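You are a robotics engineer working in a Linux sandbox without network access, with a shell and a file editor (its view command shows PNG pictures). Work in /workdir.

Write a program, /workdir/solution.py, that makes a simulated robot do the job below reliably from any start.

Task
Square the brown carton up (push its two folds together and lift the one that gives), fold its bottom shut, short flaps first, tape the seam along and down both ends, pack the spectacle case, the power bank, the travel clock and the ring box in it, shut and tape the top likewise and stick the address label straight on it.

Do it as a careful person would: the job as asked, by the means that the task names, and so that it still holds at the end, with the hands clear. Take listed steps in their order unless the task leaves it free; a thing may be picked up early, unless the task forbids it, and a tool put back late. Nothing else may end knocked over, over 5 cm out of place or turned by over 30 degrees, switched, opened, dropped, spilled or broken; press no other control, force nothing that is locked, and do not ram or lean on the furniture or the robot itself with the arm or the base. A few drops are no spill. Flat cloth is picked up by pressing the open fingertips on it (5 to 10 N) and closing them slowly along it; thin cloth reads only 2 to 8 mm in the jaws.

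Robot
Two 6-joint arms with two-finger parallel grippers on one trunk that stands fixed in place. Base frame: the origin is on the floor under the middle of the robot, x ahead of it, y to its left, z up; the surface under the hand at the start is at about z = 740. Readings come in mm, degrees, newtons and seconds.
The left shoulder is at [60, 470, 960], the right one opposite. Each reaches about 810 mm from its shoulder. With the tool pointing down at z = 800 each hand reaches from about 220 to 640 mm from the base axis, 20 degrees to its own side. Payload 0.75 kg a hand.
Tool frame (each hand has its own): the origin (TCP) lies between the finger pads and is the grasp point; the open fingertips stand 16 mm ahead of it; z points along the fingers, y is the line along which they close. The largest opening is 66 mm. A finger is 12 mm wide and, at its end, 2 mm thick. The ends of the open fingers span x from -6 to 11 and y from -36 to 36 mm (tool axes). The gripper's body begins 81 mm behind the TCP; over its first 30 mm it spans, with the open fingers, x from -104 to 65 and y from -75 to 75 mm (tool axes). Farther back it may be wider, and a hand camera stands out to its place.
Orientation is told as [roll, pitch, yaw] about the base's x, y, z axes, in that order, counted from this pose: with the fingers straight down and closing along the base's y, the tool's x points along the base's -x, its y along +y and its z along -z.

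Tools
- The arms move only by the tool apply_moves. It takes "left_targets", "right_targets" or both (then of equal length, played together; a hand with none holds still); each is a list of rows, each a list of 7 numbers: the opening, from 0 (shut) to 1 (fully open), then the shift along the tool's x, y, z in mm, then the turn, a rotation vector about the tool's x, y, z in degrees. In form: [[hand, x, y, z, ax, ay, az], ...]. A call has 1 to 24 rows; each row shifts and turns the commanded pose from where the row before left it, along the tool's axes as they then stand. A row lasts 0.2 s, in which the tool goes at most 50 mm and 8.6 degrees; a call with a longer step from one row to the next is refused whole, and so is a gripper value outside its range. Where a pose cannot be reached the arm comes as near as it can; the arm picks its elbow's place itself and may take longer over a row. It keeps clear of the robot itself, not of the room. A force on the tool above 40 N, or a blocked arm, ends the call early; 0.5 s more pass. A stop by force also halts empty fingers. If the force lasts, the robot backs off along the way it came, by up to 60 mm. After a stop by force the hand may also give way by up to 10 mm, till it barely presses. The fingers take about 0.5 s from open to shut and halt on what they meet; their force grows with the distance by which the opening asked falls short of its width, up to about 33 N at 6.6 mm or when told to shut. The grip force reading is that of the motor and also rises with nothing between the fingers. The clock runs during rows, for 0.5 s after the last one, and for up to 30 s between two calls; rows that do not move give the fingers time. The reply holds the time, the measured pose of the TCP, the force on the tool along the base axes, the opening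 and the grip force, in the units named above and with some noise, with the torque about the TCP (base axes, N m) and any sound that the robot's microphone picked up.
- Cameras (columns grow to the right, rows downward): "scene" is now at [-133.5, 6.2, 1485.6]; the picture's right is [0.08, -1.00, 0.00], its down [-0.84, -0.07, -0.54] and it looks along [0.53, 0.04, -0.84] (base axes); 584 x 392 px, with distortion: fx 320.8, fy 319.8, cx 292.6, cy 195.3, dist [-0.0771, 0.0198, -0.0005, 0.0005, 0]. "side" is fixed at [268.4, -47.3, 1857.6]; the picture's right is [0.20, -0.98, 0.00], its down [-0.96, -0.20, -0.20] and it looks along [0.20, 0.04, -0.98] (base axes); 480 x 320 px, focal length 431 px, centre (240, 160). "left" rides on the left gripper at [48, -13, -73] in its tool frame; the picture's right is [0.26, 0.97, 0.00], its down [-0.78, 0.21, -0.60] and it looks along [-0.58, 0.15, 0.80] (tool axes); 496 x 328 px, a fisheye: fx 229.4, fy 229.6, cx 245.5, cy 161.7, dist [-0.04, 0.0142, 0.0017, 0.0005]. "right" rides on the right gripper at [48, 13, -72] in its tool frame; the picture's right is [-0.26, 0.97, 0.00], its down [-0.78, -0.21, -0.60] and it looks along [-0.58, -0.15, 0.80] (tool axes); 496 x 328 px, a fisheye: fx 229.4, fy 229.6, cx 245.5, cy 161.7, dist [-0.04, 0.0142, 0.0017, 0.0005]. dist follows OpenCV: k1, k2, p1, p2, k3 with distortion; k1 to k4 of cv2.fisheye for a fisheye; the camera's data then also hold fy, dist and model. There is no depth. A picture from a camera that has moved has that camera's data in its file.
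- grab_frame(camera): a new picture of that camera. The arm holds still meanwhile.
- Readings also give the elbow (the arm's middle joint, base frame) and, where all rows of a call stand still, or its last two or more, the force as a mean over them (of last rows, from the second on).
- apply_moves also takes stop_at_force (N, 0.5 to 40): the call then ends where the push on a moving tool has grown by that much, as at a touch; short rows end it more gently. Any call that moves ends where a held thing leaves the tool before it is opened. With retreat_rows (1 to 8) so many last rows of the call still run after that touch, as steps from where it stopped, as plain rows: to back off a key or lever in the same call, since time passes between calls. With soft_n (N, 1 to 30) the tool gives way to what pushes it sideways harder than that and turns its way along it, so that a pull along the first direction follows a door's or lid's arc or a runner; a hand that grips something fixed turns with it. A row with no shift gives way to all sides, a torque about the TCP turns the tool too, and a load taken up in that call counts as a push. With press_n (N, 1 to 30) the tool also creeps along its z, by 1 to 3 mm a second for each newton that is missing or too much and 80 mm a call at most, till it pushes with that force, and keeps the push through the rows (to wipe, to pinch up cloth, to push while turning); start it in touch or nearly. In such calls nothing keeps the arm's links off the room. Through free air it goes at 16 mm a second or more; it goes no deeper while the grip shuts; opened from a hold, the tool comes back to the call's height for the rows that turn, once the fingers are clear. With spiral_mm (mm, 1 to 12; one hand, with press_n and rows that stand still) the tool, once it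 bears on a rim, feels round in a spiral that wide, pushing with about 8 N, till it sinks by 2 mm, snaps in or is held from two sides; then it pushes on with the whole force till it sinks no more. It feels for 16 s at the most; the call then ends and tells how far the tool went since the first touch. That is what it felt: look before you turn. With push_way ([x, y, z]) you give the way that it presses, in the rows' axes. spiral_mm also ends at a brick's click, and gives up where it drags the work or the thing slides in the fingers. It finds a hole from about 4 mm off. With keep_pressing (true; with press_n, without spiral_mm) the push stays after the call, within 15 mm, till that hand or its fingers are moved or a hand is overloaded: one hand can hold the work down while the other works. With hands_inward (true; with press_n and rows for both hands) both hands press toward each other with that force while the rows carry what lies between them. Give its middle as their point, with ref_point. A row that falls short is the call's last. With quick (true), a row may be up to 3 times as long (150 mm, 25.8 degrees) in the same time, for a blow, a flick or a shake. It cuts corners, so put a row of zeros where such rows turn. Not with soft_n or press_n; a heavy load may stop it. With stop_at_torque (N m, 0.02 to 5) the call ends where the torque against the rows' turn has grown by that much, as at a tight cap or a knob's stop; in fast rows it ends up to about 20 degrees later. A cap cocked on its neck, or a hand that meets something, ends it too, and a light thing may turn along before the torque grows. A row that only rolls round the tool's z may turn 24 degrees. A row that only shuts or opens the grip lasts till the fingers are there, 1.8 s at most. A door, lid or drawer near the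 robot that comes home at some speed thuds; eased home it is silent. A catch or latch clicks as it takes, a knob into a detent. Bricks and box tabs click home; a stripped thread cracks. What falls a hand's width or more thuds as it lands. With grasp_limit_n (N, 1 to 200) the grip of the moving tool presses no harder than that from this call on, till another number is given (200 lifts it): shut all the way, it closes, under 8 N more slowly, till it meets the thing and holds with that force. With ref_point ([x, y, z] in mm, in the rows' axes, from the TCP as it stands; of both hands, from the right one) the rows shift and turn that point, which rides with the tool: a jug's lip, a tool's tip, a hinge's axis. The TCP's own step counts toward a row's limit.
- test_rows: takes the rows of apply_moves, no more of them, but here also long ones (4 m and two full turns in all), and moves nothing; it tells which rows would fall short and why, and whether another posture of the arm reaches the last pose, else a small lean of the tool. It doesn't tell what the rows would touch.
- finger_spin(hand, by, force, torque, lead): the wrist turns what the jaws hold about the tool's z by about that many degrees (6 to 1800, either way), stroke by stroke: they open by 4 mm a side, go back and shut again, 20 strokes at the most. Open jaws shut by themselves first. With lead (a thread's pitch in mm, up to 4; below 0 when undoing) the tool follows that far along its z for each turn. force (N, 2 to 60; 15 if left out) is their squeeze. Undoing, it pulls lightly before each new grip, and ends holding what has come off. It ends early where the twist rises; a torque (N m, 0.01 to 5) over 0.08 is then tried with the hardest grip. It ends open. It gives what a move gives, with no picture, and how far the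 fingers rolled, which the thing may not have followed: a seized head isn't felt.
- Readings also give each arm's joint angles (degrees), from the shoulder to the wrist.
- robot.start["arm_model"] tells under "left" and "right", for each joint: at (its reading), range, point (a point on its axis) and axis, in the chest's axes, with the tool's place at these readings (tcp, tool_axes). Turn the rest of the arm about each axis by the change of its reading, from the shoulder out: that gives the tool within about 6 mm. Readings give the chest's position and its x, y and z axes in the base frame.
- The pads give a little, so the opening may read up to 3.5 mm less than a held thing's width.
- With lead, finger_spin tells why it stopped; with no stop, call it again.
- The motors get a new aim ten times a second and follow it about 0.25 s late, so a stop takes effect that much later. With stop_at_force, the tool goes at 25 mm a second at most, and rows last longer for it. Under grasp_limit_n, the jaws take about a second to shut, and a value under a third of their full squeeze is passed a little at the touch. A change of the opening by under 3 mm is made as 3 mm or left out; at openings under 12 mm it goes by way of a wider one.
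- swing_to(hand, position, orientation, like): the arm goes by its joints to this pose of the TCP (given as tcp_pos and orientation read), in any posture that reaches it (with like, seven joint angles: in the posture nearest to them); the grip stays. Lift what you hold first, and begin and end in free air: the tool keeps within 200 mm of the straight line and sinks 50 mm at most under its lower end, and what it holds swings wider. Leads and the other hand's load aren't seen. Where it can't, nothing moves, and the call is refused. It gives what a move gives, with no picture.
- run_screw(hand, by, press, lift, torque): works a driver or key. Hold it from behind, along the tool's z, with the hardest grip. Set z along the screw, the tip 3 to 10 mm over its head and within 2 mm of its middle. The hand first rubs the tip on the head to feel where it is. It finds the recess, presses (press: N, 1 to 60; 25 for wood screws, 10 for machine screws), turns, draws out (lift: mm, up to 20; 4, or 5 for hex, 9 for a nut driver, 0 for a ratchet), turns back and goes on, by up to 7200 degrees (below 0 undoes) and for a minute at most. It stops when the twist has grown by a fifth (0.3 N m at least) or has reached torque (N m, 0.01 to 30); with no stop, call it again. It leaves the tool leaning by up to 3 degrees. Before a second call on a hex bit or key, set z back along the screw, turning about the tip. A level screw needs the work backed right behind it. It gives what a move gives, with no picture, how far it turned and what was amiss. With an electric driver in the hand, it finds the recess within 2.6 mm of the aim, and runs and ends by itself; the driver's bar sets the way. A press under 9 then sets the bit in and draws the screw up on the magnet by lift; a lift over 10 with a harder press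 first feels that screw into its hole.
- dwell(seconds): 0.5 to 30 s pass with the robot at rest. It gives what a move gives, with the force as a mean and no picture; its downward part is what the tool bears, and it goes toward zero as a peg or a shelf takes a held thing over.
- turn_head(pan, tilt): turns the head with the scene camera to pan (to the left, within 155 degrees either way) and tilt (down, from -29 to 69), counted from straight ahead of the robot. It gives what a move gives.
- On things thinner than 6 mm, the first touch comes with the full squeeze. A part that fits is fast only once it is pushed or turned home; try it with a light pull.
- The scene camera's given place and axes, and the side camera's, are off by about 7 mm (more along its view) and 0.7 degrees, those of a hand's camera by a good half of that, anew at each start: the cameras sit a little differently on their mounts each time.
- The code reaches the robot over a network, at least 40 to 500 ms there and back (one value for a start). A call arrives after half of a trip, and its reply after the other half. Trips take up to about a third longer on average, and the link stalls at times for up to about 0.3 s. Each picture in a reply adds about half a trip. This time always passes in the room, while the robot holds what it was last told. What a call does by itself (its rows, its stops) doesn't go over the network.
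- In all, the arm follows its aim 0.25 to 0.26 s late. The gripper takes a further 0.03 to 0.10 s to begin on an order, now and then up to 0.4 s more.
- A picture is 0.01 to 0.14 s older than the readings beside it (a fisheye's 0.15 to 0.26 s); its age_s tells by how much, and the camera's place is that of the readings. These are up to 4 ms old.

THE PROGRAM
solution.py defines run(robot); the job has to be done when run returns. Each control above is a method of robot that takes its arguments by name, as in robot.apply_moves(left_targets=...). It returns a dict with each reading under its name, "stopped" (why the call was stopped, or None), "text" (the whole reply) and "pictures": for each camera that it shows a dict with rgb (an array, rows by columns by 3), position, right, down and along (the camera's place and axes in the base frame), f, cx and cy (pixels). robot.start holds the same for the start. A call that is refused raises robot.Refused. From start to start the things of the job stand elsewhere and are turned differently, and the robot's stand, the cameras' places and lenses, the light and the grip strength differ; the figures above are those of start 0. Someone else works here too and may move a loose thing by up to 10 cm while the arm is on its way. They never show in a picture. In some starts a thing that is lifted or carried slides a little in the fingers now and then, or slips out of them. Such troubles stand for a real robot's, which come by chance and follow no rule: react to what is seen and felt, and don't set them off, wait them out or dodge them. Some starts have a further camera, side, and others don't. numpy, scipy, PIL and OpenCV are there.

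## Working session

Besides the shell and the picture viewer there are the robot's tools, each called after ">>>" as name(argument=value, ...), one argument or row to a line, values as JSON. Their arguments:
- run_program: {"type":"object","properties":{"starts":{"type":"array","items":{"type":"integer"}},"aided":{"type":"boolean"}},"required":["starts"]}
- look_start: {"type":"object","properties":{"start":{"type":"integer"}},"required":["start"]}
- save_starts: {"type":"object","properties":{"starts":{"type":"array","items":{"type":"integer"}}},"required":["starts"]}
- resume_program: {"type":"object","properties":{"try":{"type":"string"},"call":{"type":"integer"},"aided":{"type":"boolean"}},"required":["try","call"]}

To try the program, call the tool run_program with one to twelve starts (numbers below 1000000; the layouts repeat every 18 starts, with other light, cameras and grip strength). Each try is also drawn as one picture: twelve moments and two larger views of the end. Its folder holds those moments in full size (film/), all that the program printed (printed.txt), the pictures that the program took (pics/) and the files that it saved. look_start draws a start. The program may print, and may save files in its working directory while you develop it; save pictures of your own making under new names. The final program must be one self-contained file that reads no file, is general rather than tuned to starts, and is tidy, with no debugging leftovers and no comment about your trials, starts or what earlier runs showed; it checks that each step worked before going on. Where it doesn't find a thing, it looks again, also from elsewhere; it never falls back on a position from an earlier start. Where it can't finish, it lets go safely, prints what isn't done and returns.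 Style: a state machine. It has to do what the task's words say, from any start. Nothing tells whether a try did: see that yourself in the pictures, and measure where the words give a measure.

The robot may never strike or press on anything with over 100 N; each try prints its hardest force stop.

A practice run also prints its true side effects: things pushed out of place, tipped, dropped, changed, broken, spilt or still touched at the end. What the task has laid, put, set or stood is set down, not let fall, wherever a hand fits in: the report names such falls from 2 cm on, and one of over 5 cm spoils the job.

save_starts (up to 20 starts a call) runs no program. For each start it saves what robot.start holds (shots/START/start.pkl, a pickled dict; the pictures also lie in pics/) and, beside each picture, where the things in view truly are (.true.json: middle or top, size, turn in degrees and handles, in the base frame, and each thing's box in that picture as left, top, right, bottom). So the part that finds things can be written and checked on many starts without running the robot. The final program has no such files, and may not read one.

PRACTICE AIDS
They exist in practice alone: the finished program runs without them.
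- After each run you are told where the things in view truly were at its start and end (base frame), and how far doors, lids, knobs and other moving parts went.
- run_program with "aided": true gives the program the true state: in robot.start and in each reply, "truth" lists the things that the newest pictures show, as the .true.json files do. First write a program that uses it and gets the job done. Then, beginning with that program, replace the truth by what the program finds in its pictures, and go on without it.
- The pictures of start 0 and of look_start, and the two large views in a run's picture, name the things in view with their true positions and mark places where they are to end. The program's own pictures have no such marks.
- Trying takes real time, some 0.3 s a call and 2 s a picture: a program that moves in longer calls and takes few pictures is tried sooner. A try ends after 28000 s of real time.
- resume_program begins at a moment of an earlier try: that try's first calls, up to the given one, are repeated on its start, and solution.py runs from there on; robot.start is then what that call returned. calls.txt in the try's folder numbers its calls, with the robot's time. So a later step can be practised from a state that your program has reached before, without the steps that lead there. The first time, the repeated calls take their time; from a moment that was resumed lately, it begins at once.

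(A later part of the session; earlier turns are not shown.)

```bash
cd /workdir && cat src/carry.py && cat src/main.py && cat src/e48.py && cat mock.py mocks.sh
```

```text
BENCH = (362.0, -82.0, 143.3)
OPEN_GROUND = (500.0, -10.0, 0.0)
STAND = (335.0, -10.0, 92.0)
PACKING = (382.0, -15.0, 168.0)


def pinch(frame, side, end, lean, flip, back=0.0):
    """A hand on the short flap at one side and end of the carton, leaning in the flap's plane."""
    sn, cs = sincos(lean)
    way, height = vec(0, sn, -end * cs), np.interp(abs(lean), (12, 22, 32, 40), (89, 93, 100, 105))
    return frame @ hand(vec(122 * side, np.clip(-0.5 * lean, -14, 14), height * end) - back * way, way, flip * X)


def plan_carry(body, frames, end):
    """The best way for each hand to pinch a short flap and follow it through these frames, and the room left."""
    paths, rooms = {}, []
    for name, side in SIDE.items():
        options = []
        for lean in (0, -12, 12, -22, 22, -32, 32, -40):
            for flip in (1, -1):
                grasp = (side, end, lean, flip)
                path = [pinch(frames[0], *grasp, 62)] + [pinch(F, *grasp) for F in frames]
                path.append(shifted(path[-1], 55 * Z) if frames[-1][2, 2] ** 2 > 0.5 else pinch(frames[-1], *grasp, 62))
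                options.append((min(body.rate(name, path), 20) - (lean / 14) ** 2, path, lean, flip))
        room, paths[name], *rest = max(options, key=lambda option: option[0])
        rooms.append((round(room), *rest))
    note('  rooms', rooms)
    return paths, min(rooms)[0]


def stand_frames(carton, place):
    """The lying carton's way up onto its top flaps at a place."""
    start = carton.frame
    frames = [start, shifted(start, 30 * Z)]
    for share, rise in ((0.2, 66), (0.4, 86), (0.6, 92), (0.8, 84), (1.0, 70), (1.0, 46)):
        middle = carton.middle[:2] + min(1.0, 1.5 * share) * (vec(*place[:2]) - carton.middle[:2])
        heading = carton.yaw + share ** 2 * (place[2] - 90 - carton.yaw)
        frames.append(pose((*middle, TABLE + 89 + rise), rot(Z, heading) @ rot(Y, 90 * share) @ np.column_stack([Y, Z, X])))
    return frames


def slide_frames(carton, place):
    """The carton's way to another place, just above the table."""
    start, goal = carton.frame, Carton(carton.stance, *place, carton.shear).frame
    return [start] + [shifted(blend(start, goal, share), 20 * Z) for share in (0, 0.33, 0.67, 1)] + [shifted(goal, -Z)]


def carry(body, paths):
    """Pinches both short flaps, takes the carton along and lets it go."""
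    for arm in body.arms.values():
        arm.carry()
    body.move(speed=60, settle=2, **{name: path[1] for name, path in paths.items()})
    body.move(grip=0, rest=5, **{name: path[1] for name, path in paths.items()})
    try:
        if min(body.left.width, body.right.width) < 0.5:
            raise Failed("a hand missed its flap")
        body.move(speed=60, turn=20, settle=2.5, **{name: path[2:-2] for name, path in paths.items()})
        body.move(speed=20, **{name: path[-2] for name, path in paths.items()})
        note('  held', body.left.width, body.right.width, body.left.lag()[2].round(), body.right.lag()[2].round())
    finally:
        body.move(grip=0.6, rest=4, **{name: arm.goal for name, arm in body.arms.items()})
    body.move(speed=60, **{name: path[-1] for name, path in paths.items()})


def plan_shove(body, carton, place):
    """The hands' ways to take the carton between them by two walls and push it to a place: across, then along."""
    goal = Carton(carton.stance, *place).frame
    off = apply(inv(goal), carton.middle)
    across = abs(carton.yaw - place[2]) > 2.5 or abs(off[1]) > 7
    goal, half = (goal @ pose(off * X), 88) if across else (goal, 123)
    height, paths = -25 if carton.stance == INVERTED else 10, {}
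    for name, side in SIDE.items():
        normal = -side * Y if across else side * X
        stages = [(0, 25, 60), (0, 16, 0), (0, 0, 0), (0.5, 0, 0), (1, 0, 0), (1, 12, 2), (1, 25, 60)]
        options = [[blend(carton.frame, goal, share) @ hand(normal * (half + out) + (height + up) * Z,
                                                           -normal - dip * Z, flip * np.cross(Z, normal))
                    for share, out, up in stages] for dip in (0.7, 0.45) for flip in (1, -1)]
        room, path = max(((min(body.rate(name, path), 15), path) for path in options), key=lambda option: option[0])
        note('  shove', name, across, round(room))
        if room > 0:
            paths[name] = path
    if not paths:
        raise Failed("the carton is out of reach")
    return paths


def shove(body, paths):
    for arm in body.arms.values():
        arm.carry()
    for first, last, speed in ((1, 2, 60), (2, 5, 20), (5, 7, 50)):
        body.move(speed=speed, turn=speed / 3, settle=2 * (last < 7), **{name: path[first:last] for name, path in paths.items()})


class Flip:
    """Both open hands press the long walls between them and turn the carton end over end."""

    GRIP, SIDES, ROLL = vec(10, 0, -13), {"left": -1, "right": 1}, {"left": 0, "right": 22}
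    STAGES = ((0, 0, 0), (0, 0, 25), (15, 0.15, 55), (45, 0.4, 85), (90, 0.7, 80), (135, 0.9, 70), (165, 1, 5),
              (180, 1, -38), (180, 1, -58.5))

    def __init__(self, body, carton):
        self.body, self.stages = body, []
        start, end = apply(carton.frame, self.GRIP), apply(Carton(UPRIGHT, *PACKING).frame, -self.GRIP)
        for turn, share, rise in self.STAGES:
            place = start + np.r_[share * (end - start)[:2], rise]
            axes = rot(Z, carton.yaw + share * (PACKING[2] - carton.yaw)) @ rot(Y, turn)
            self.stages.append((pose(place, axes) @ pose(-self.GRIP), 12 * sincos(turn)[1]))

    def hands(self, stage, out=0.0, up=0.0):
        frame, (sn, cs) = self.stages[stage][0], sincos(self.stages[stage][1])
        return {name: shifted(frame, up * Z) @ hand(self.GRIP + side * (89 + out) * Y, (0, -side * cs, -sn),
                                                    -side * slope(0, self.ROLL[name]), (1, 0, 18))
                for name, side in self.SIDES.items()}

    def hover(self):
        for arm in self.body.arms.values():
            arm.carry(contact=(1, 0, 17))
        poses = [self.hands(0, 20, 40)] + [self.hands(stage) for stage in range(len(self.stages))]
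        self.body.travel(grip=1, **{name: [p[name] for p in poses] for name in SIDE})

    def press(self, stage, force, **options):
        for name, side in self.SIDES.items():
            self.body.arms[name].push = -side * force * self.stages[stage][0][:3, 1]
        self.body.move(**self.hands(stage), **options)

    def turn(self, rep):
        body, last = self.body, len(self.stages) - 1
        body.move(speed=40, settle=2, **self.hands(0, 10))
        self.press(0, 0, speed=15)
        self.press(0, 13, rest=4); rep('grip')
        for stage in range(1, last):
            self.press(stage, 13, speed=50, turn=25, rest=0); rep(stage)
        self.press(last, 13, speed=10); rep('down')
        self.press(last, 0, rest=3)
        body.move(speed=30, rest=0, **self.hands(last, 8, 4))
        body.move(speed=80, **self.hands(last, 25, 90))
def run(robot):
    job, state = begin(robot)
    troubled = False
    while state and job.mishaps[state] < 4 and job.visits[state] < 12:
        try:
            if troubled:
                state, troubled = job.recover(state), False
            state = job.before(state)
            job.visits[state] += 1
            state = getattr(job, state)()
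            save(job, state)
        except (Failed, robot.Refused) as trouble:
            print("FAILED %s: %s" % (state, trouble), job.body.robot.n)
            job.mishaps[state] += 1
            troubled = True
    try:
        job.leave()
    except (Failed, robot.Refused) as trouble:
        print("leaving: %s" % trouble)
    print("not done: " + ", ".join(job.undone) if job.undone else "done")
def run(robot):
    j,state=begin(robot);b=j.body;j.waiting='take_gun'
    for d in [(0,0,0),(75,-55,18),(0,0,0),(-15,90,-20),(0,0,0),(95,30,10),(0,0,0)]:
        j.PLACES={'take_gun':(tuple(np.add(BENCH,d)),1.0)};o=[]
        try:
            for _ in range(4):
                if not j.misplaced('take_gun'): break
                j.shift();o.append((j.carton.x[:3]-j.PLACES['take_gun'][0]).round().astype(int))
        except Failed as e: print('FAILED',e,b.robot.n);j.recover('shift')
        print(d,*o)
"""Kinematic stand-in for the robot: python3 mock.py [start]  (runs solution.py, flat-shaded pictures of robot.world)"""
import sys,pickle,numpy as np
G={};exec(compile(open('/workdir/solution.py').read(),'solution.py','exec'),G);globals().update({k:v for k,v in G.items() if not k.startswith('__')})
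class Mock:
    class Refused(Exception): pass
    mock=True
    def __init__(s,n):
        s.start=pickle.load(open(f'/workdir/shots/{n}/start.pkl','rb'));s.t=0;s.calls=0
        import json;s.start['truth']=json.load(open(f'/workdir/shots/{n}/pics/000_scene.true.json'))
        if isinstance(s.start['truth'],dict): s.start['truth']=[v for v in s.start['truth'].values() if isinstance(v,list)][0]
        s.K={n:Kinematics(n) for n in SIDE};s.q={n:np.delete(s.start[n+'_joint angles'],2) for n in SIDE};s.cmd={n:s.K[n].fk(s.q[n]) for n in SIDE};s.qc=dict(s.q);s.w={n:66. for n in SIDE}
        s.M={n:inv(s.cmd[n])@Picture(s.start['pictures'][n]).T for n in SIDE};s.scene=Picture(s.start['pictures']['scene']).T
        s.world=placed(lying(*true_flat(s.start['truth']),2),carton_plates(2));s.least={}
    def resume(s,f):
        c=s.ck=pickle.load(open(f,'rb'));s.t=c['t'];s.file=f;c['arms']=c['body']['arms']
        for n in SIDE: a=c['arms'][n];s.q[n]=a['angles'].copy();s.qc[n]=s.q[n].copy();s.cmd[n]=a['command'].copy();s.w[n]=a['width']
        s.turn_head(0,50);s.start.update(s.reply()|{'pictures':s.start['pictures']})
    def others(s):
        if not hasattr(s,'things'):
            s.things={};t={x['name']:x for x in s.start['truth']};g=t.get('red tape gun',dict(handles=[(400,-480,769)],yaw=50));s.gun=pose(g['handles'][0],rot(Z,g['yaw']))
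            for g,col in zip(GOODS,((30,45,110),(32,32,34),(170,40,40),(80,35,110))):
                if g.name in t: s.things[g.name]=(placed(g.lying(*t[g.name]['centre'][:2],t[g.name]['yaw']),g.boxes),col)
        j=s.job;l=[x for x in s.start['truth'] if 'address' in x['name']] or [dict(centre=(650,-400),yaw=-110)];F=label_lying(*l[0]['centre'][:2],l[0]['yaw']+90)
        if j.labelling and s.body.right.grip==0 and s.body.right.T[0,3]>450: s.peeled=True
        if hasattr(s,'peeled') and j.labelling.spot is None: j.labelling.spot=j.carton.rim@j.labelling.SPOT
        s.things['label']=(placed(j.labelling.spot if hasattr(s,'peeled') else F,LABEL),(250,250,250))
        G=s.body.right.T@s.body.right.grasp if s.body.right.weight>3 else s.gun
        return s.things|dict(handle=(placed(G,GUN[:3]),(170,60,52)),roll=(placed(G,GUN[3:11]),(170,105,40)),hub=(placed(G,GUN[11:]),(170,60,52)))
    def between(s,n):
        p=s.cmd[n][:3,3]
        if n=='right' and hasattr(s,'gun') and (s.body.right.weight>3 or np.linalg.norm(p-apply(s.gun,(45,0,0)))<25): return 21.3
        j=getattr(s,'job',None)
        if n=='left' and j and j.packing and j.unpacked and j.packing.good is j.unpacked[0]: return 2*j.packing.good.half[1]
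        return 2.5
    def reply(s):
        r=dict(t=s.t,stopped=None,text='',pictures={});s.calls+=1
        for n in SIDE:
            T=s.K[n].fk(s.q[n]);r.update({n+'_tcp_pos':T[:3,3].tolist(),n+'_orientation':to_rpy(T[:3,:3]),n+'_joint angles':np.insert(s.q[n],2,0),n+'_width':s.w[n],n+'_contact_force':[0,0,0],n+'_grip_force':0})
        return r
    def goto(s,n,near):
        q=s.K[n].ik(s.cmd[n],near)[0];a=getattr(s,'body',None) and s.body.arms[n];tau=s.K[n].effort(q,[(a.contact,a.load),(a.middle,a.weight*Z)] if a else []);band=PLAY+RUB*abs(tau);rest=q-GIVE*tau;s.qc[n]=q;s.q[n]=np.clip(s.q[n],rest-band,rest+band)
    def apply_moves(s,**a):
        for n in SIDE:
            rows=a.get(n+'_targets',[]);assert len(rows)<=24
            for r in rows:
                assert 0<=r[0]<=1 and np.linalg.norm(r[1:4])<=50 and np.linalg.norm(r[4:])<=8.6
                s.cmd[n]=s.cmd[n]@pose(r[1:4],from_rotvec(r[4:]));s.goto(n,s.qc[n]);s.w[n]=max(66*r[0],s.between(n))
        s.t+=.2*max(len(a.get(n+'_targets',[])) for n in SIDE)+.5;return s.reply()
    def swing_to(s,hand,position,orientation,like):
        s.cmd[hand]=pose(position,from_rpy(orientation));s.goto(hand,np.delete(like,2));s.t+=3;return s.reply()
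    def dwell(s,seconds): assert .5<=seconds<=30;s.t+=seconds;return s.reply()
    def turn_head(s,pan,tilt):
        s.scene=pose((-125,0,1490),rot(Z,pan)@rot(Y,tilt)@np.column_stack([-Y,-Z,X]));return s.reply()
    def grab_frame(s,camera):
        d=dict(s.start['pictures'][camera]);T=s.scene if camera=='scene' else s.K[camera].fk(s.q[camera])@s.M[camera]
        d.update(position=T[:3,3],right=T[:3,0],down=T[:3,1],along=T[:3,2]);P=Picture(d)
        if hasattr(s,'ck'):
            if camera=='scene': T=T@s.ck['body']['head']
            else: a=s.ck['arms'][camera];T=s.K[camera].fk(s.q[camera]+a['offset'])@s.M[camera]@a['mount']
            P.T=T
        v,u=np.indices(P.clear.shape);hit=np.isfinite(depth(s.world,T[:3,3],P.rays(np.c_[u.ravel(),v.ravel()]))).reshape(u.shape)
        im=np.where(hit[...,None],(160,130,85),(85,66,56)).astype(float)
        if hasattr(s,'ck'): im[...,2]*=np.exp(np.log(136/91)-np.ravel(s.ck['body']['card'][camera])[:2][-1])
        far=depth(s.world,T[:3,3],P.rays(np.c_[u.ravel(),v.ravel()]))
        for boxes,col in getattr(s,'others',dict)().values():
            d2=depth(boxes,T[:3,3],P.rays(np.c_[u.ravel(),v.ravel()]));im[(d2<far).reshape(u.shape)]=col;far=np.minimum(far,d2)
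        im=im.astype('uint8')
        if camera in SIDE:
            for sd in(-1,1): hide(P,apply(s.K[camera].fk(s.q[camera]),finger_points(s.w[camera]-3,sd)-Z),0)
            im[P.clear==0]=25
        d['rgb']=cv2.GaussianBlur(im,(0,0),.8);s.calls+=1
        return dict(pictures={camera:d},text='')
if __name__=='__main__':
    import os;os.makedirs('/tmp/mk',exist_ok=True);os.chdir('/tmp/mk')
    import glob
    m=Mock(int(sys.argv[1].split('start')[-1])%18)
    if sys.argv[2:]: m.resume(glob.glob('/workdir/runs/%s*/k_*_%s.pkl'%(sys.argv[1],sys.argv[2]))[0])
    G['run'](m);print('mock done t=%.0f calls=%d'%(m.t,m.calls))
#!/bin/bash
# mock several starts up to the end, 2 at a time; print only warnings
cd /workdir; echo "$@" | tr ' ' '\n' | OMP_NUM_THREADS=1 OPENBLAS_NUM_THREADS=1 xargs -P2 -I{} sh -c 'python3 mock.py {} > /tmp/mock_{}.txt 2>&1'
for i in "$@"; do echo "-- $i"; grep -v 'seat\|^cal\|label right\|laid' /tmp/mock_$i.txt | cut -c1-130; done
```

```bash
cd /workdir && cat src/arm.py src/dbg.py
```

```text
GIVE = vec(0.38, 0.187, 0.105, 0.6, 0.55, 2.0)
PLAY = vec(0.15, 0.55, 0.24, 0.09, 0.16, 0.17)
RUB = vec(0.08, 0.068, 0.037, 0.1, 0.1, 0.2)
OPENING = 66.0
TICK = 0.2
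PARK = vec(17, -8, 92)
REST = vec(-10, -20, 80, 0, 90, 0)
HAND_POINTS = np.array([(x, y * side, z) for side in (-1, 1) for x, y, z in (
    (0, 35, 16), (-28, 55, -50), (26, 55, -50), (-25, 75, -81), (25, 75, -81), (-25, 75, -105), (25, 75, -105),
    (65, 25, -73), (65, 25, -95), (-104, 25, -95), (-104, 25, -145), (-28, 28, -200), (28, 28, -200))], float)


def gap(points, frame, half):
    """How far points lie outside a box; negative inside it."""
    beyond = np.abs((points - frame[:3, 3]) @ frame[:3, :3]) - half
    return np.linalg.norm(np.maximum(beyond, 0), axis=1) + np.minimum(beyond.max(1), 0)


class Failed(Exception):
    """A step did not work out."""


class Arm:
    """One arm in true coordinates: its commands allow for the joints' offsets, sag and friction."""

    def __init__(self, name, reply):
        self.name = name
        self.kin = self.nominal = Kinematics(name)
        self.offset, self.mount = np.zeros(6), np.eye(4)
        self.read(reply)
        self.grip = round(self.width / OPENING, 2)
        self.push = np.zeros(3)
        self.carry()
        self.anchor()

    def read(self, reply):
        n = self.name
        self.sensed = pose(reply[n + "_tcp_pos"], from_rpy(reply[n + "_orientation"]))
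        self.angles = np.delete(reply[n + "_joint angles"], 2)
        self.q = self.angles + self.offset
        self.T = self.kin.fk(self.q) @ inv(self.nominal.fk(self.angles)) @ self.sensed
        self.width = reply[n + "_width"]
        self.force = vec(*reply.get(n + "_mean force", reply[n + "_contact_force"]))

    def carry(self, weight=0.0, middle=(0, 0, 0), held=(), contact=(0, 0, 16)):
        """Notes what the hand holds: its weight and middle, its parts' corners and where it touches the work."""
        self.weight, self.middle, self.held, self.contact = weight, vec(*middle), list(held), vec(*contact)

    def anchor(self, command=None):
        """Starts anew from a known command, or from the likely one where a stop has changed it."""
        self.sure = command is not None
        sag = GIVE * self.kin.effort(self.q, [(self.middle, self.weight * Z)])
        self.command = command.copy() if self.sure else self.nominal.fk(self.angles + sag)
        self.goal, self.q_goal, self.still = self.T.copy(), self.q.copy(), 0
        self.load, self.trim, self.lead = np.zeros(3), np.zeros(6), np.zeros(6)
        self.bent = self.nominal.ik(self.command, self.angles)[0] + self.offset

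    def adjust(self, errors):
        """Takes over the errors of the six joints, of the camera's mount and of the arm's base."""
        change = errors[:6] - self.offset
        self.offset, self.mount, self.kin = errors[:6], nudge(errors[6:12]), Kinematics(self.name, errors[12:17])
        self.q, self.q_goal, self.bent = self.q + change, self.q_goal + change, self.bent + change
        self.T, self.goal = self.kin.fk(self.q), self.kin.fk(self.q_goal)

    def lag(self):
        return self.goal[:3, 3] - self.T[:3, 3]

    def row(self, goal, grip):
        if goal.ndim == 1:
            q, short, goal = goal, 0, self.kin.fk(goal)
        else:
            q, short = self.kin.ik(goal, self.q_goal)
        if (short > 1 or (q < LOW).any() or (q > HIGH).any()) and not self.__dict__.get('warned'): print('LIMIT', self.name, q, round(short))
        self.warned = short > 1 or (q < LOW).any() or (q > HIGH).any()
        change = self.push - self.load
        self.load = self.load + change * min(1.0, 5.0 / max(np.linalg.norm(change), 1e-9))
        torque = self.kin.effort(q, [(self.middle, self.weight * Z), (self.contact, self.load)])
        bent, band = q + GIVE * torque + self.trim, PLAY + RUB * np.abs(torque)
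        self.still = self.still + 1 if np.abs(bent - self.bent).max() < 1e-3 else 0
        self.lead = np.clip(self.lead + 6 * (bent - self.bent) / band, -1, 1) * (self.still < 2)
        self.goal, self.q_goal, self.bent, self.grip = goal, q, bent, grip
        step = inv(self.command) @ self.nominal.fk(bent + self.lead * band - self.offset)
        shift, turn = step[:3, 3], rotvec(step[:3, :3])
        scale = min(1.0, 49.5 / max(np.linalg.norm(shift), 1e-9), 8.5 / max(np.linalg.norm(turn), 1e-9))
        self.command = self.command @ pose(shift * scale, from_rotvec(turn * scale))
        return [float(v) for v in (grip, *(shift * scale), *(turn * scale))]

    def correct(self):
        self.trim += np.clip(0.7 * (self.q_goal - self.kin.ik(self.T, self.q)[0]), -1, 1)


class Body:
    """Both arms and the cameras."""

    def __init__(self, robot):
        self.robot = robot
        self.arms = {name: Arm(name, robot.start) for name in SIDE}
        self.left, self.right = self.arms["left"], self.arms["right"]
        self.head, self.card, self.heard = np.eye(4), {}, []
        self.obstacles = {"deck": (pose((0, 0, 733)), vec(180, 700, 100)),
                          "wall": (pose((0, -840, 1000)), vec(1000, 200, 600)),
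                          "leaflet": (pose((815, 0, 840)), vec(100, 200, 200)),
                          "goods": (pose((500, 420, 675)), vec(250, 250, 100)),
                          "tools": (pose((550, -500, 715)), vec(250, 230, 100))}

    def update(self, reply):
        for arm in self.arms.values():
            arm.read(reply)
        self.heard += re.findall(r"\w+", " ".join(re.findall("^heard:(.*)", reply["text"], re.M)))
        return reply

    def wait(self, seconds):
        self.update(self.robot.dwell(seconds=seconds))

    def look(self, camera):
        """A new picture, with the camera's corrected place and the arms blanked out."""
        if camera in self.arms:
            self.wait(0.5)
        picture = Picture(self.robot.grab_frame(camera=camera)["pictures"][camera])
        picture.camera, picture.given = camera, picture.T
        if camera in self.arms:
            arm = self.arms[camera]
            picture.angles = arm.angles
            picture.given = inv(arm.nominal.fk(arm.angles)) @ picture.T
            picture.T = arm.kin.fk(arm.q) @ picture.given @ arm.mount
        else:
            picture.T = picture.T @ self.head
        for arm in self.arms.values():
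            T, joints, _ = arm.kin.chain(arm.q)
            for side in (-1, 1):
                hide(picture, apply(T, finger_points(arm.width, side)), 7 if arm.name == camera else 3)
            for part in arm.held:
                hide(picture, apply(T, part))
            if arm.name != camera:
                hide(picture, apply(T, HAND_POINTS[HAND_POINTS[:, 2] < -60]))
                for a, b in (joints[1:3], joints[2:4]):
                    for p in np.linspace(a, b, 5):
                        hide(picture, p + 42 * CORNERS)
        return picture

    def peer(self, name, eye, target):
        """A picture of a target that a hand's camera takes from eye."""
        way, lens = unit(np.subtract(target, eye)), aim((-0.45, 0.13 * SIDE[name], 0.88), Y)
        turns = [rot(way, roll) @ aim(way, X) @ lens.T for roll in range(0, 360, 20)]
        poses = [pose(eye - R @ (48, -13 * SIDE[name], -72.5), R) for R in turns]
        self.travel(grip={name: 1}, **{name: max(poses, key=lambda T: min(self.rate(name, [T], ()), 20) - T[2, 2])})
        return self.look(name)

    def seek(self, what, name, see):
        """What see finds in the head's picture or, failing that, in those of a hand over its side of the table."""
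        found = see(self.look("scene"))
        for x, y in ((300, 380), (420, 250), (420, 480)):
            if found is None:
                found = see(self.peer(name, vec(x, y * SIDE[name], 1180), (x + 120, y * SIDE[name], 740)))
        if found is None:
            raise Failed("the %s is not in sight" % what)
        return found

    def play(self, steps, knocks=1, **options):
        """Runs lists of (pose, grip) for one arm or both; False where a stop that was asked for ended them."""
        count = max(len(s) for s in steps.values())
        steps = {name: s + s[-1:] * (count - len(s)) for name, s in steps.items()}
        for first in range(0, count, 24):
            rows = {name + "_targets": [self.arms[name].row(*step) for step in s[first:first + 24]]
                    for name, s in steps.items()}
            reply = self.update(self.robot.apply_moves(**rows, **options))
            why = reply["stopped"] or ""
            if not why and "out of reach" not in reply["text"]:
                continue
            print(self.robot.n, why[11:95] or 'out of reach')
            row = re.search(r"row (\d+)", why)
            done = min(first + (int(row.group(1)) if row else 24), count) - 1
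            rest = {name: steps[name][done:] if name in steps else [(arm.goal, arm.grip)]
                    for name, arm in self.arms.items()}
            for arm in self.arms.values():
                arm.anchor()
            if "stop_at_force" in options:
                return False
            return self.resume(rest, knocks if re.search("force|blocked", why or "blocked") else 0)
        return True

    def resume(self, steps, knocks):
        """Goes on gently after a knock that has left the hands close to their way."""
        for name, rest in steps.items():
            arm, (goal, grip) = self.arms[name], rest[0]
            goal = arm.kin.fk(goal) if goal.ndim == 1 else goal
            if not knocks or distance(arm.T, goal) > 30:
                self.left.push = self.right.push = np.zeros(3)
                raise Failed("an arm was stopped")
            steps[name] = [(blend(arm.T, goal, s), grip) for s in np.linspace(0, 1, 12)] + rest + rest[-1:] * 2
        return self.play(steps, knocks - 1)

    def opening(self, name, grip):
        grip = grip.get(name) if isinstance(grip, dict) else grip
        return self.arms[name].grip if grip is None else grip

    def move(self, speed=120.0, turn=30.0, rest=2, grip=None, settle=0, **paths):
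        """Moves the named arms together through their poses."""
        options = {k: paths.pop(k) for k in list(paths) if k not in SIDE}
        paths = {n: [self.arms[n].goal] + (list(p) if isinstance(p, list) else [p]) for n, p in paths.items()}
        legs = max(len(p) for p in paths.values())
        paths = {n: p + p[-1:] * (legs - len(p)) for n, p in paths.items()}
        times = [0.0]
        for i in range(1, legs):
            times.append(times[-1] + max(1e-3, *(max(
                np.linalg.norm(p[i][:3, 3] - p[i - 1][:3, 3]) / speed,
                np.linalg.norm(rotvec(p[i - 1][:3, :3].T @ p[i][:3, :3])) / turn) for p in paths.values())))
        count = int(math.ceil(times[-1] / TICK))
        where = np.interp(np.arange(1, count + 1) / count * times[-1], times, np.arange(legs))
        steps = {}
        for n, p in paths.items():
            g = self.opening(n, grip)
            poses = [blend(p[min(int(w), legs - 2)], p[min(int(w), legs - 2) + 1], w - min(int(w), legs - 2))
                     for w in where]
            steps[n] = [(T, g) for T in poses + poses[-1:] * rest]
        done = self.play(steps, **options)
        if done and settle:
            self.settle(*paths, within=settle)
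        return done

    def travel(self, rate=50.0, grip=None, settle=0, **paths):
        """Takes the named arms to where their paths begin, in postures that suit the whole paths."""
        ends = {}
        for n, path in paths.items():
            arm, path = self.arms[n], path if isinstance(path, list) else [path]
            ends[n], room = (path[0], 90) if path[0].ndim == 1 else arm.kin.plan(path, arm.q_goal)
            if room < 6: (print if room < 2 else note)('ROOM', n, round(room), ends[n].round())
            arm.trim[:] = 0
        flips = [n for n, q in ends.items() if q[4] * self.arms[n].q_goal[4] < 0]
        self.steer({n: np.r_[PARK, self.arms[n].q_goal[3:]] for n in flips}, rate, grip)
        for n in flips:
            self.swing(n, np.r_[PARK, ends[n][3:]])
        self.steer(ends, rate, grip)
        if settle:
            self.settle(*paths, within=settle)

    def steer(self, ends, rate, grip):
        routes = [self.route(self.arms[n], q) for n, q in ends.items()]
        for leg in zip(*routes):
            self.joints(dict(zip(ends, leg)), rate, grip)

    def route(self, arm, end):
        """The shortest of some joint paths by two waypoints that keeps off the obstacles."""
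        start, checked = arm.q_goal, {}
        tips = [(arm.kin.fk(q), self.clearance(arm, q)) for q in (start, end)]

        def waypoints(q):
            lifted = [arm.kin.lifted(q, up, back) for up in (50, 110, 200) for back in (0, 90)]
            return [q] + lifted + [np.r_[PARK, q[3:]]]

        def spare(a, b):
            key = a.tobytes() + b.tobytes()
            if key not in checked:
                stages = np.linspace(a, b, 2 + int(np.abs((a - b) * vec(3, 3, 2, 1, 1, 1)).max() / 8))
                checked[key] = min(self.clearance(arm, q) + 6 - min(
                    38, *(free + 0.25 * distance(T, arm.kin.fk(q)) for T, free in tips)) for q in stages)
            return checked[key]

        ways = [(a, b, end) for a in waypoints(start) for b in waypoints(end)]
        ways.sort(key=lambda w: sum(np.abs((a - b) * vec(2, 2, 1.6, 1, 1, 1)).max() + 10 * (a != b).any()
                                    for a, b in zip((start,) + w, w)))
        for way in ways:
            if all(spare(a, b) >= 0 for a, b in ((start, way[0]), way[1:], way[:2])):
                return way
        way = max(ways, key=lambda w: min(spare(a, b) for a, b in zip((start,) + w, w)))
        tight(self, arm, (start,) + way, spare)
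        return way

    def rate(self, name, path, ignore=("carton",)):
        """The least room that an arm has on a path, from its joints' limits and from obstacles."""
        arm = self.arms[name]
        q, room = arm.kin.plan(path)
        for T in path if room > 0 else ():
            q = arm.kin.ik(T, q)[0]
            room = min(room, self.clearance(arm, q, ignore) + 5)
        return room

    def clearance(self, arm, q, ignore=(), floor=740):
        """The least distance from an arm with these joints to the things it has to keep off."""
        T, joints, axes = arm.kin.chain(q)
        forearm = np.vstack([np.linspace(joints[3], joints[2], 6) - 30 * Z, joints[3] + 38 * SIDE[arm.name] * Y])
        behind_elbow = joints[2] + 100 * np.cross(unit(joints[2] - joints[1]), axes[1])
        points = np.vstack([apply(T, np.vstack([HAND_POINTS, *arm.held])), forearm, behind_elbow])
        gaps = [gap(points, *box).min() for key, box in self.obstacles.items() if key not in ignore]
        return min(gaps + [points[:, 2].min() - floor])

    def joints(self, ends, rate=50.0, grip=None):
        sweep = max(np.abs((q - self.arms[n].q_goal) * vec(2, 2, 1.6, 1, 1, 1)).max() for n, q in ends.items())
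        turn = max(np.abs(q - self.arms[n].q_goal).sum() for n, q in ends.items())
        if sweep < 1:
            return
        shares = np.linspace(0, 1, int(math.ceil(max(sweep * 1.3, turn * 0.9) / rate / TICK)) + 2)[1:]
        steps = {}
        for n, q in ends.items():
            arm = self.arms[n]
            stages = [arm.q_goal + s * (q - arm.q_goal) for s in shares]
            steps[n] = [(s, self.opening(n, grip)) for s in stages + stages[-1:] * 2]
        self.play(steps)
        for n, q in ends.items():
            if np.abs(self.arms[n].q - q).max() > 6:
                print('POSTURE', n, self.arms[n].q, q)
                self.swing(n, q)

    def swing(self, name, q):
        arm = self.arms[name]
        aimed = q + GIVE * arm.kin.effort(q, [(arm.middle, arm.weight * Z)]) - arm.offset
        T = arm.nominal.fk(aimed)
        reply = self.update(self.robot.swing_to(hand=name, position=T[:3, 3].tolist(),
                                                orientation=to_rpy(T[:3, :3]).tolist(),
                                                like=np.insert(aimed, 2, 0).tolist()))
        if reply["stopped"] or np.abs(arm.q - q).max() > 6:
            for each in self.arms.values():
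                each.anchor()
            raise Failed("the %s arm did not reach its posture" % name)
        arm.anchor(T)
        arm.goal, arm.q_goal = arm.kin.fk(q), q.copy()

    def back_off(self):
        """Stops pushing and lifts the hands until they are clear of things."""
        for arm in self.arms.values():
            arm.push = np.zeros(3)
        for _ in range(3):
            near = [arm for arm in self.arms.values() if self.clearance(arm, arm.q, ("wall",)) < 15]
            if near:
                self.joints({arm.name: arm.kin.lifted(arm.q_goal, 40, 0) for arm in near}, rate=15)

    def withdraw(self, *names):
        """Takes arms out of the way and out of the scene camera's view."""
        names = names or SIDE
        self.travel(**{name: REST for name in names})
        for name in names:
            if not self.arms[name].sure:
                self.swing(name, REST)

    def settle(self, *names, within=1.5):
        for _ in range(4):
            off = [self.arms[n] for n in names if np.linalg.norm(self.arms[n].lag()) > within]
            if not off:
                return
            for arm in off:
                arm.correct()
            self.play({arm.name: [(arm.goal, arm.grip)] * 3 for arm in off})

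    def bear(self, most, **ways):
        """Pushes the harder along these ways, up to a force, the more the hands fall short of their poses."""
        for _ in range(4):
            short = {n: self.arms[n].lag() @ way for n, way in ways.items()}
            if max(short.values()) < 2:
                return
            for n, way in ways.items():
                self.arms[n].push = self.arms[n].push + way * np.clip(0.7 * short[n], 0, most - self.arms[n].push @ way)
            self.move(rest=3, **{n: self.arms[n].goal for n in ways})

    def jaws(self, name, grip, rows=3, **options):
        self.play({name: [(self.arms[name].goal, grip)] * rows}, **options)
        return self.arms[name].width
import pickle, glob, os, json
np.set_printoptions(precision=1, suppress=True, linewidth=200)
class Spy:
    def __init__(s, robot):
        s.r = robot; s.start = robot.start; s.Refused = robot.Refused; s.n = 0; s.t = robot.start['t']
        s.truth = robot.start.get('truth'); s.log = []; s.pics = []; s.moved = robot.start; s.at = 0
    def __getattr__(s, k):
        f = getattr(s.r, k)
        def g(**a):
            r = f(**a); s.n += 1; s.t = r.get('t', s.t); s.truth = r.get('truth', s.truth); s.last = r
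            if 'left_tcp_pos' in r: s.moved = r; s.at = s.n
            for line in r['text'].split('\n'):
                if any(w in line.split(':')[0] for w in ('sound', 'hear', 'micro', 'note')) and 'rip' not in line and 'snap' not in line: print('   !!', s.n, line[:70])
            s.log.append((s.n, k, a, {x: v for x, v in r.items() if x not in ('pictures', 'truth')} | {n: dict(command=m.command, goal=m.q_goal - m.offset, lead=m.lead, load=m.load, trim=m.trim.copy()) for n, m in s.b.arms.items()})); pickle.dump(s.log[-1], open('log.pkl', 'ab'))
            s.log.clear()
            return r
        return g
def T_(spy, name):
    for t in spy.truth or []:
        if t['name'] == name or t['name'] == 'brown carton ' + name: return t
def freeze(o):
    if isinstance(o,dict): return {k:freeze(v) for k,v in o.items()}
    if isinstance(o,(list,tuple)): return type(o)(freeze(v) for v in o)
    if type(o).__name__=='Good': return {'__g':o.name}
    if type(o).__name__ in globals() and hasattr(o,'__dict__') and not isinstance(o,np.ndarray): return {'__c':type(o).__name__,**{k:freeze(v) for k,v in o.__dict__.items() if k not in('robot','body','left','right','arm')}}
    return o
def thaw(o,into=None):
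    if isinstance(o,dict):
        if '__g' in o: return [g for g in GOODS if g.name==o['__g']][0]
        d={k:thaw(v) for k,v in o.items() if k!='__c'}
        if '__c' not in o: return d
        x=into or object.__new__(globals()[o['__c']]);x.__dict__.update(d);return x
    return type(o)(thaw(v) for v in o) if isinstance(o,(list,tuple)) else o
def restore(j,c):
    b=j.body;fresh=dict(b.obstacles);thaw(c['job'],j);thaw(c['body'],b);b.left,b.right=b.arms['left'],b.arms['right'];b.obstacles.update(fresh);j.packing and j.packing.__dict__.update(body=b,arm=b.left);j.visits=collections.Counter(j.visits);j.mishaps=collections.Counter(j.mishaps);j.labelling and j.labelling.__dict__.update(body=b,arm=b.right);j.gun=j.gun if type(j.gun) is Gun and hasattr(j.gun,'home') else Gun(b);j.gun.__dict__.update(body=b,arm=b.right);b.card={k:v if np.ndim(v) else vec(.21,v,4.86) for k,v in b.card.items()}
def note(*a): print(*a,file=open('notes.txt','a'))
def save(j,name):
    b=j.body;spy=b.robot
    pickle.dump(dict(t=spy.moved['t'],n=spy.at,job=freeze(j),body=freeze(b),name=name,tcp=spy.moved['right_tcp_pos']+spy.moved['left_tcp_pos']),open('k_%s_%d.pkl'%(name,spy.at),'wb'))
    note('==',name,spy.at)
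def begin(robot):
    spy=Spy(robot);j=Job(spy);spy.b=j.body
    if type(robot).__name__=='Mock': robot.body=j.body;robot.job=j;globals()['is_taped']=lambda *a:True;Taping.roller=lambda s,side=0:((inv(s.rim)@s.body.right.goal@s.body.right.grasp@np.r_[ROLLER,1])[:3:2],vec(0,0))
    if spy.t==0: return j,'start'
    best=None
    for f in [robot.file] if type(robot).__name__=='Mock' else sorted(glob.glob('/workdir/runs/*/k_*.pkl'),reverse=True):
        try: c=pickle.load(open(f,'rb'))
        except Exception: continue
        d=abs(c['t']-spy.t)+np.linalg.norm(np.subtract(c['tcp'],list(robot.start['right_tcp_pos'])+list(robot.start['left_tcp_pos'])))
        if best is None or d<best[0]-.05: best=(d,f,c)
    d,f,c=best;assert d<14,'NO CHECKPOINT';restore(j,c);spy.n=spy.at=c['n'];j.body.update(robot.start);world(j.body,j.carton)
    print('resumed',f[14:],round(d,1));return j,c['name']
def steps(j,state,until,most=44):
    for _ in range(most):
        if not state or state in until.split(): break
        state=j.before('fold_short' if state=='bench' else state);j.visits[state]+=1
        try: state=getattr(j,state)()
        except Failed as e: print('FAILED',state,e,'call',j.body.robot.n);return
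        save(j,state)
    return state
def REP(j,*look,show=0): return reporter(j.body,look,show)
def true_flat(truth):
    t={t['name'][13:]:t for t in truth if t['name'].startswith('brown')}
    yaw=t['inside']['yaw'];return np.r_[vec(*t['inside']['top'][:2])+rot(Z,yaw+90)[:2,:2]@vec(45,-85),yaw+90]
def tr(b):
    d={t['name'][13:]:t for t in b.robot.truth or [] if t['name'].startswith('brown')};c=T_(b.robot,'brown carton')
    return ' '.join('%g'%d[k]['now'] for k in ('left wall','right wall') if k in d)[:5],c and (np.round(c['centre']).astype(int).tolist(),round(c['yaw']),round(c['tilt']))
def reporter(b,look=(),show=True):
    def rep(s):
        if s in look: b.look('scene')
        if show or s in look: print('#%d'%b.robot.n,s if isinstance(s,str) else round(s),*['%s F%s'%(a.lag().round().astype(int),a.force.round().astype(int)) for a in b.arms.values()],*(tr(b) if s in look else()))
    return rep
def world(b,c):
    if type(b.robot.r).__name__=='Mock': b.robot.r.world=c.boxes()
def gaze(b,n,target,eye,ignore=()):
    a=b.arms[n];P=Picture(b.robot.start['pictures'][n]) if 0 else None
    C=vec(48,13*-SIDE[n],-72.5);d=unit(vec(-.72,0,.7));target=vec(*target);w=unit(target-eye);opts=[]
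    for k in range(0,360,20):
        R=aim(w,rot(w,k)@np.cross(w,vec(.3,.5,.8)))@aim(unit(vec(-.35,.12*SIDE[n],.93)),Y).T;T=pose(eye-R@C,R);opts.append((min(b.rate(n,[T],ignore),20)-T[2,2],k,T))
    r,k,T=max(opts,key=lambda o:o[0]);print('gaze',round(r));b.travel(grip={n:1},**{n:T});return b.look(n)
def tight(b,arm,way,spare):
    p,q=min(zip(way,way[1:]),key=lambda l:spare(*l));keys=list(b.obstacles)
    c,k,s=min((b.clearance(arm,s,[o for o in keys if o!=k]),k,tuple(s)) for s in np.linspace(p,q,20) for k in keys)
    (print if c<8 else note)('TIGHT',b.robot.n,arm.name,round(spare(p,q)),k,round(c),np.round(s).astype(int))
```

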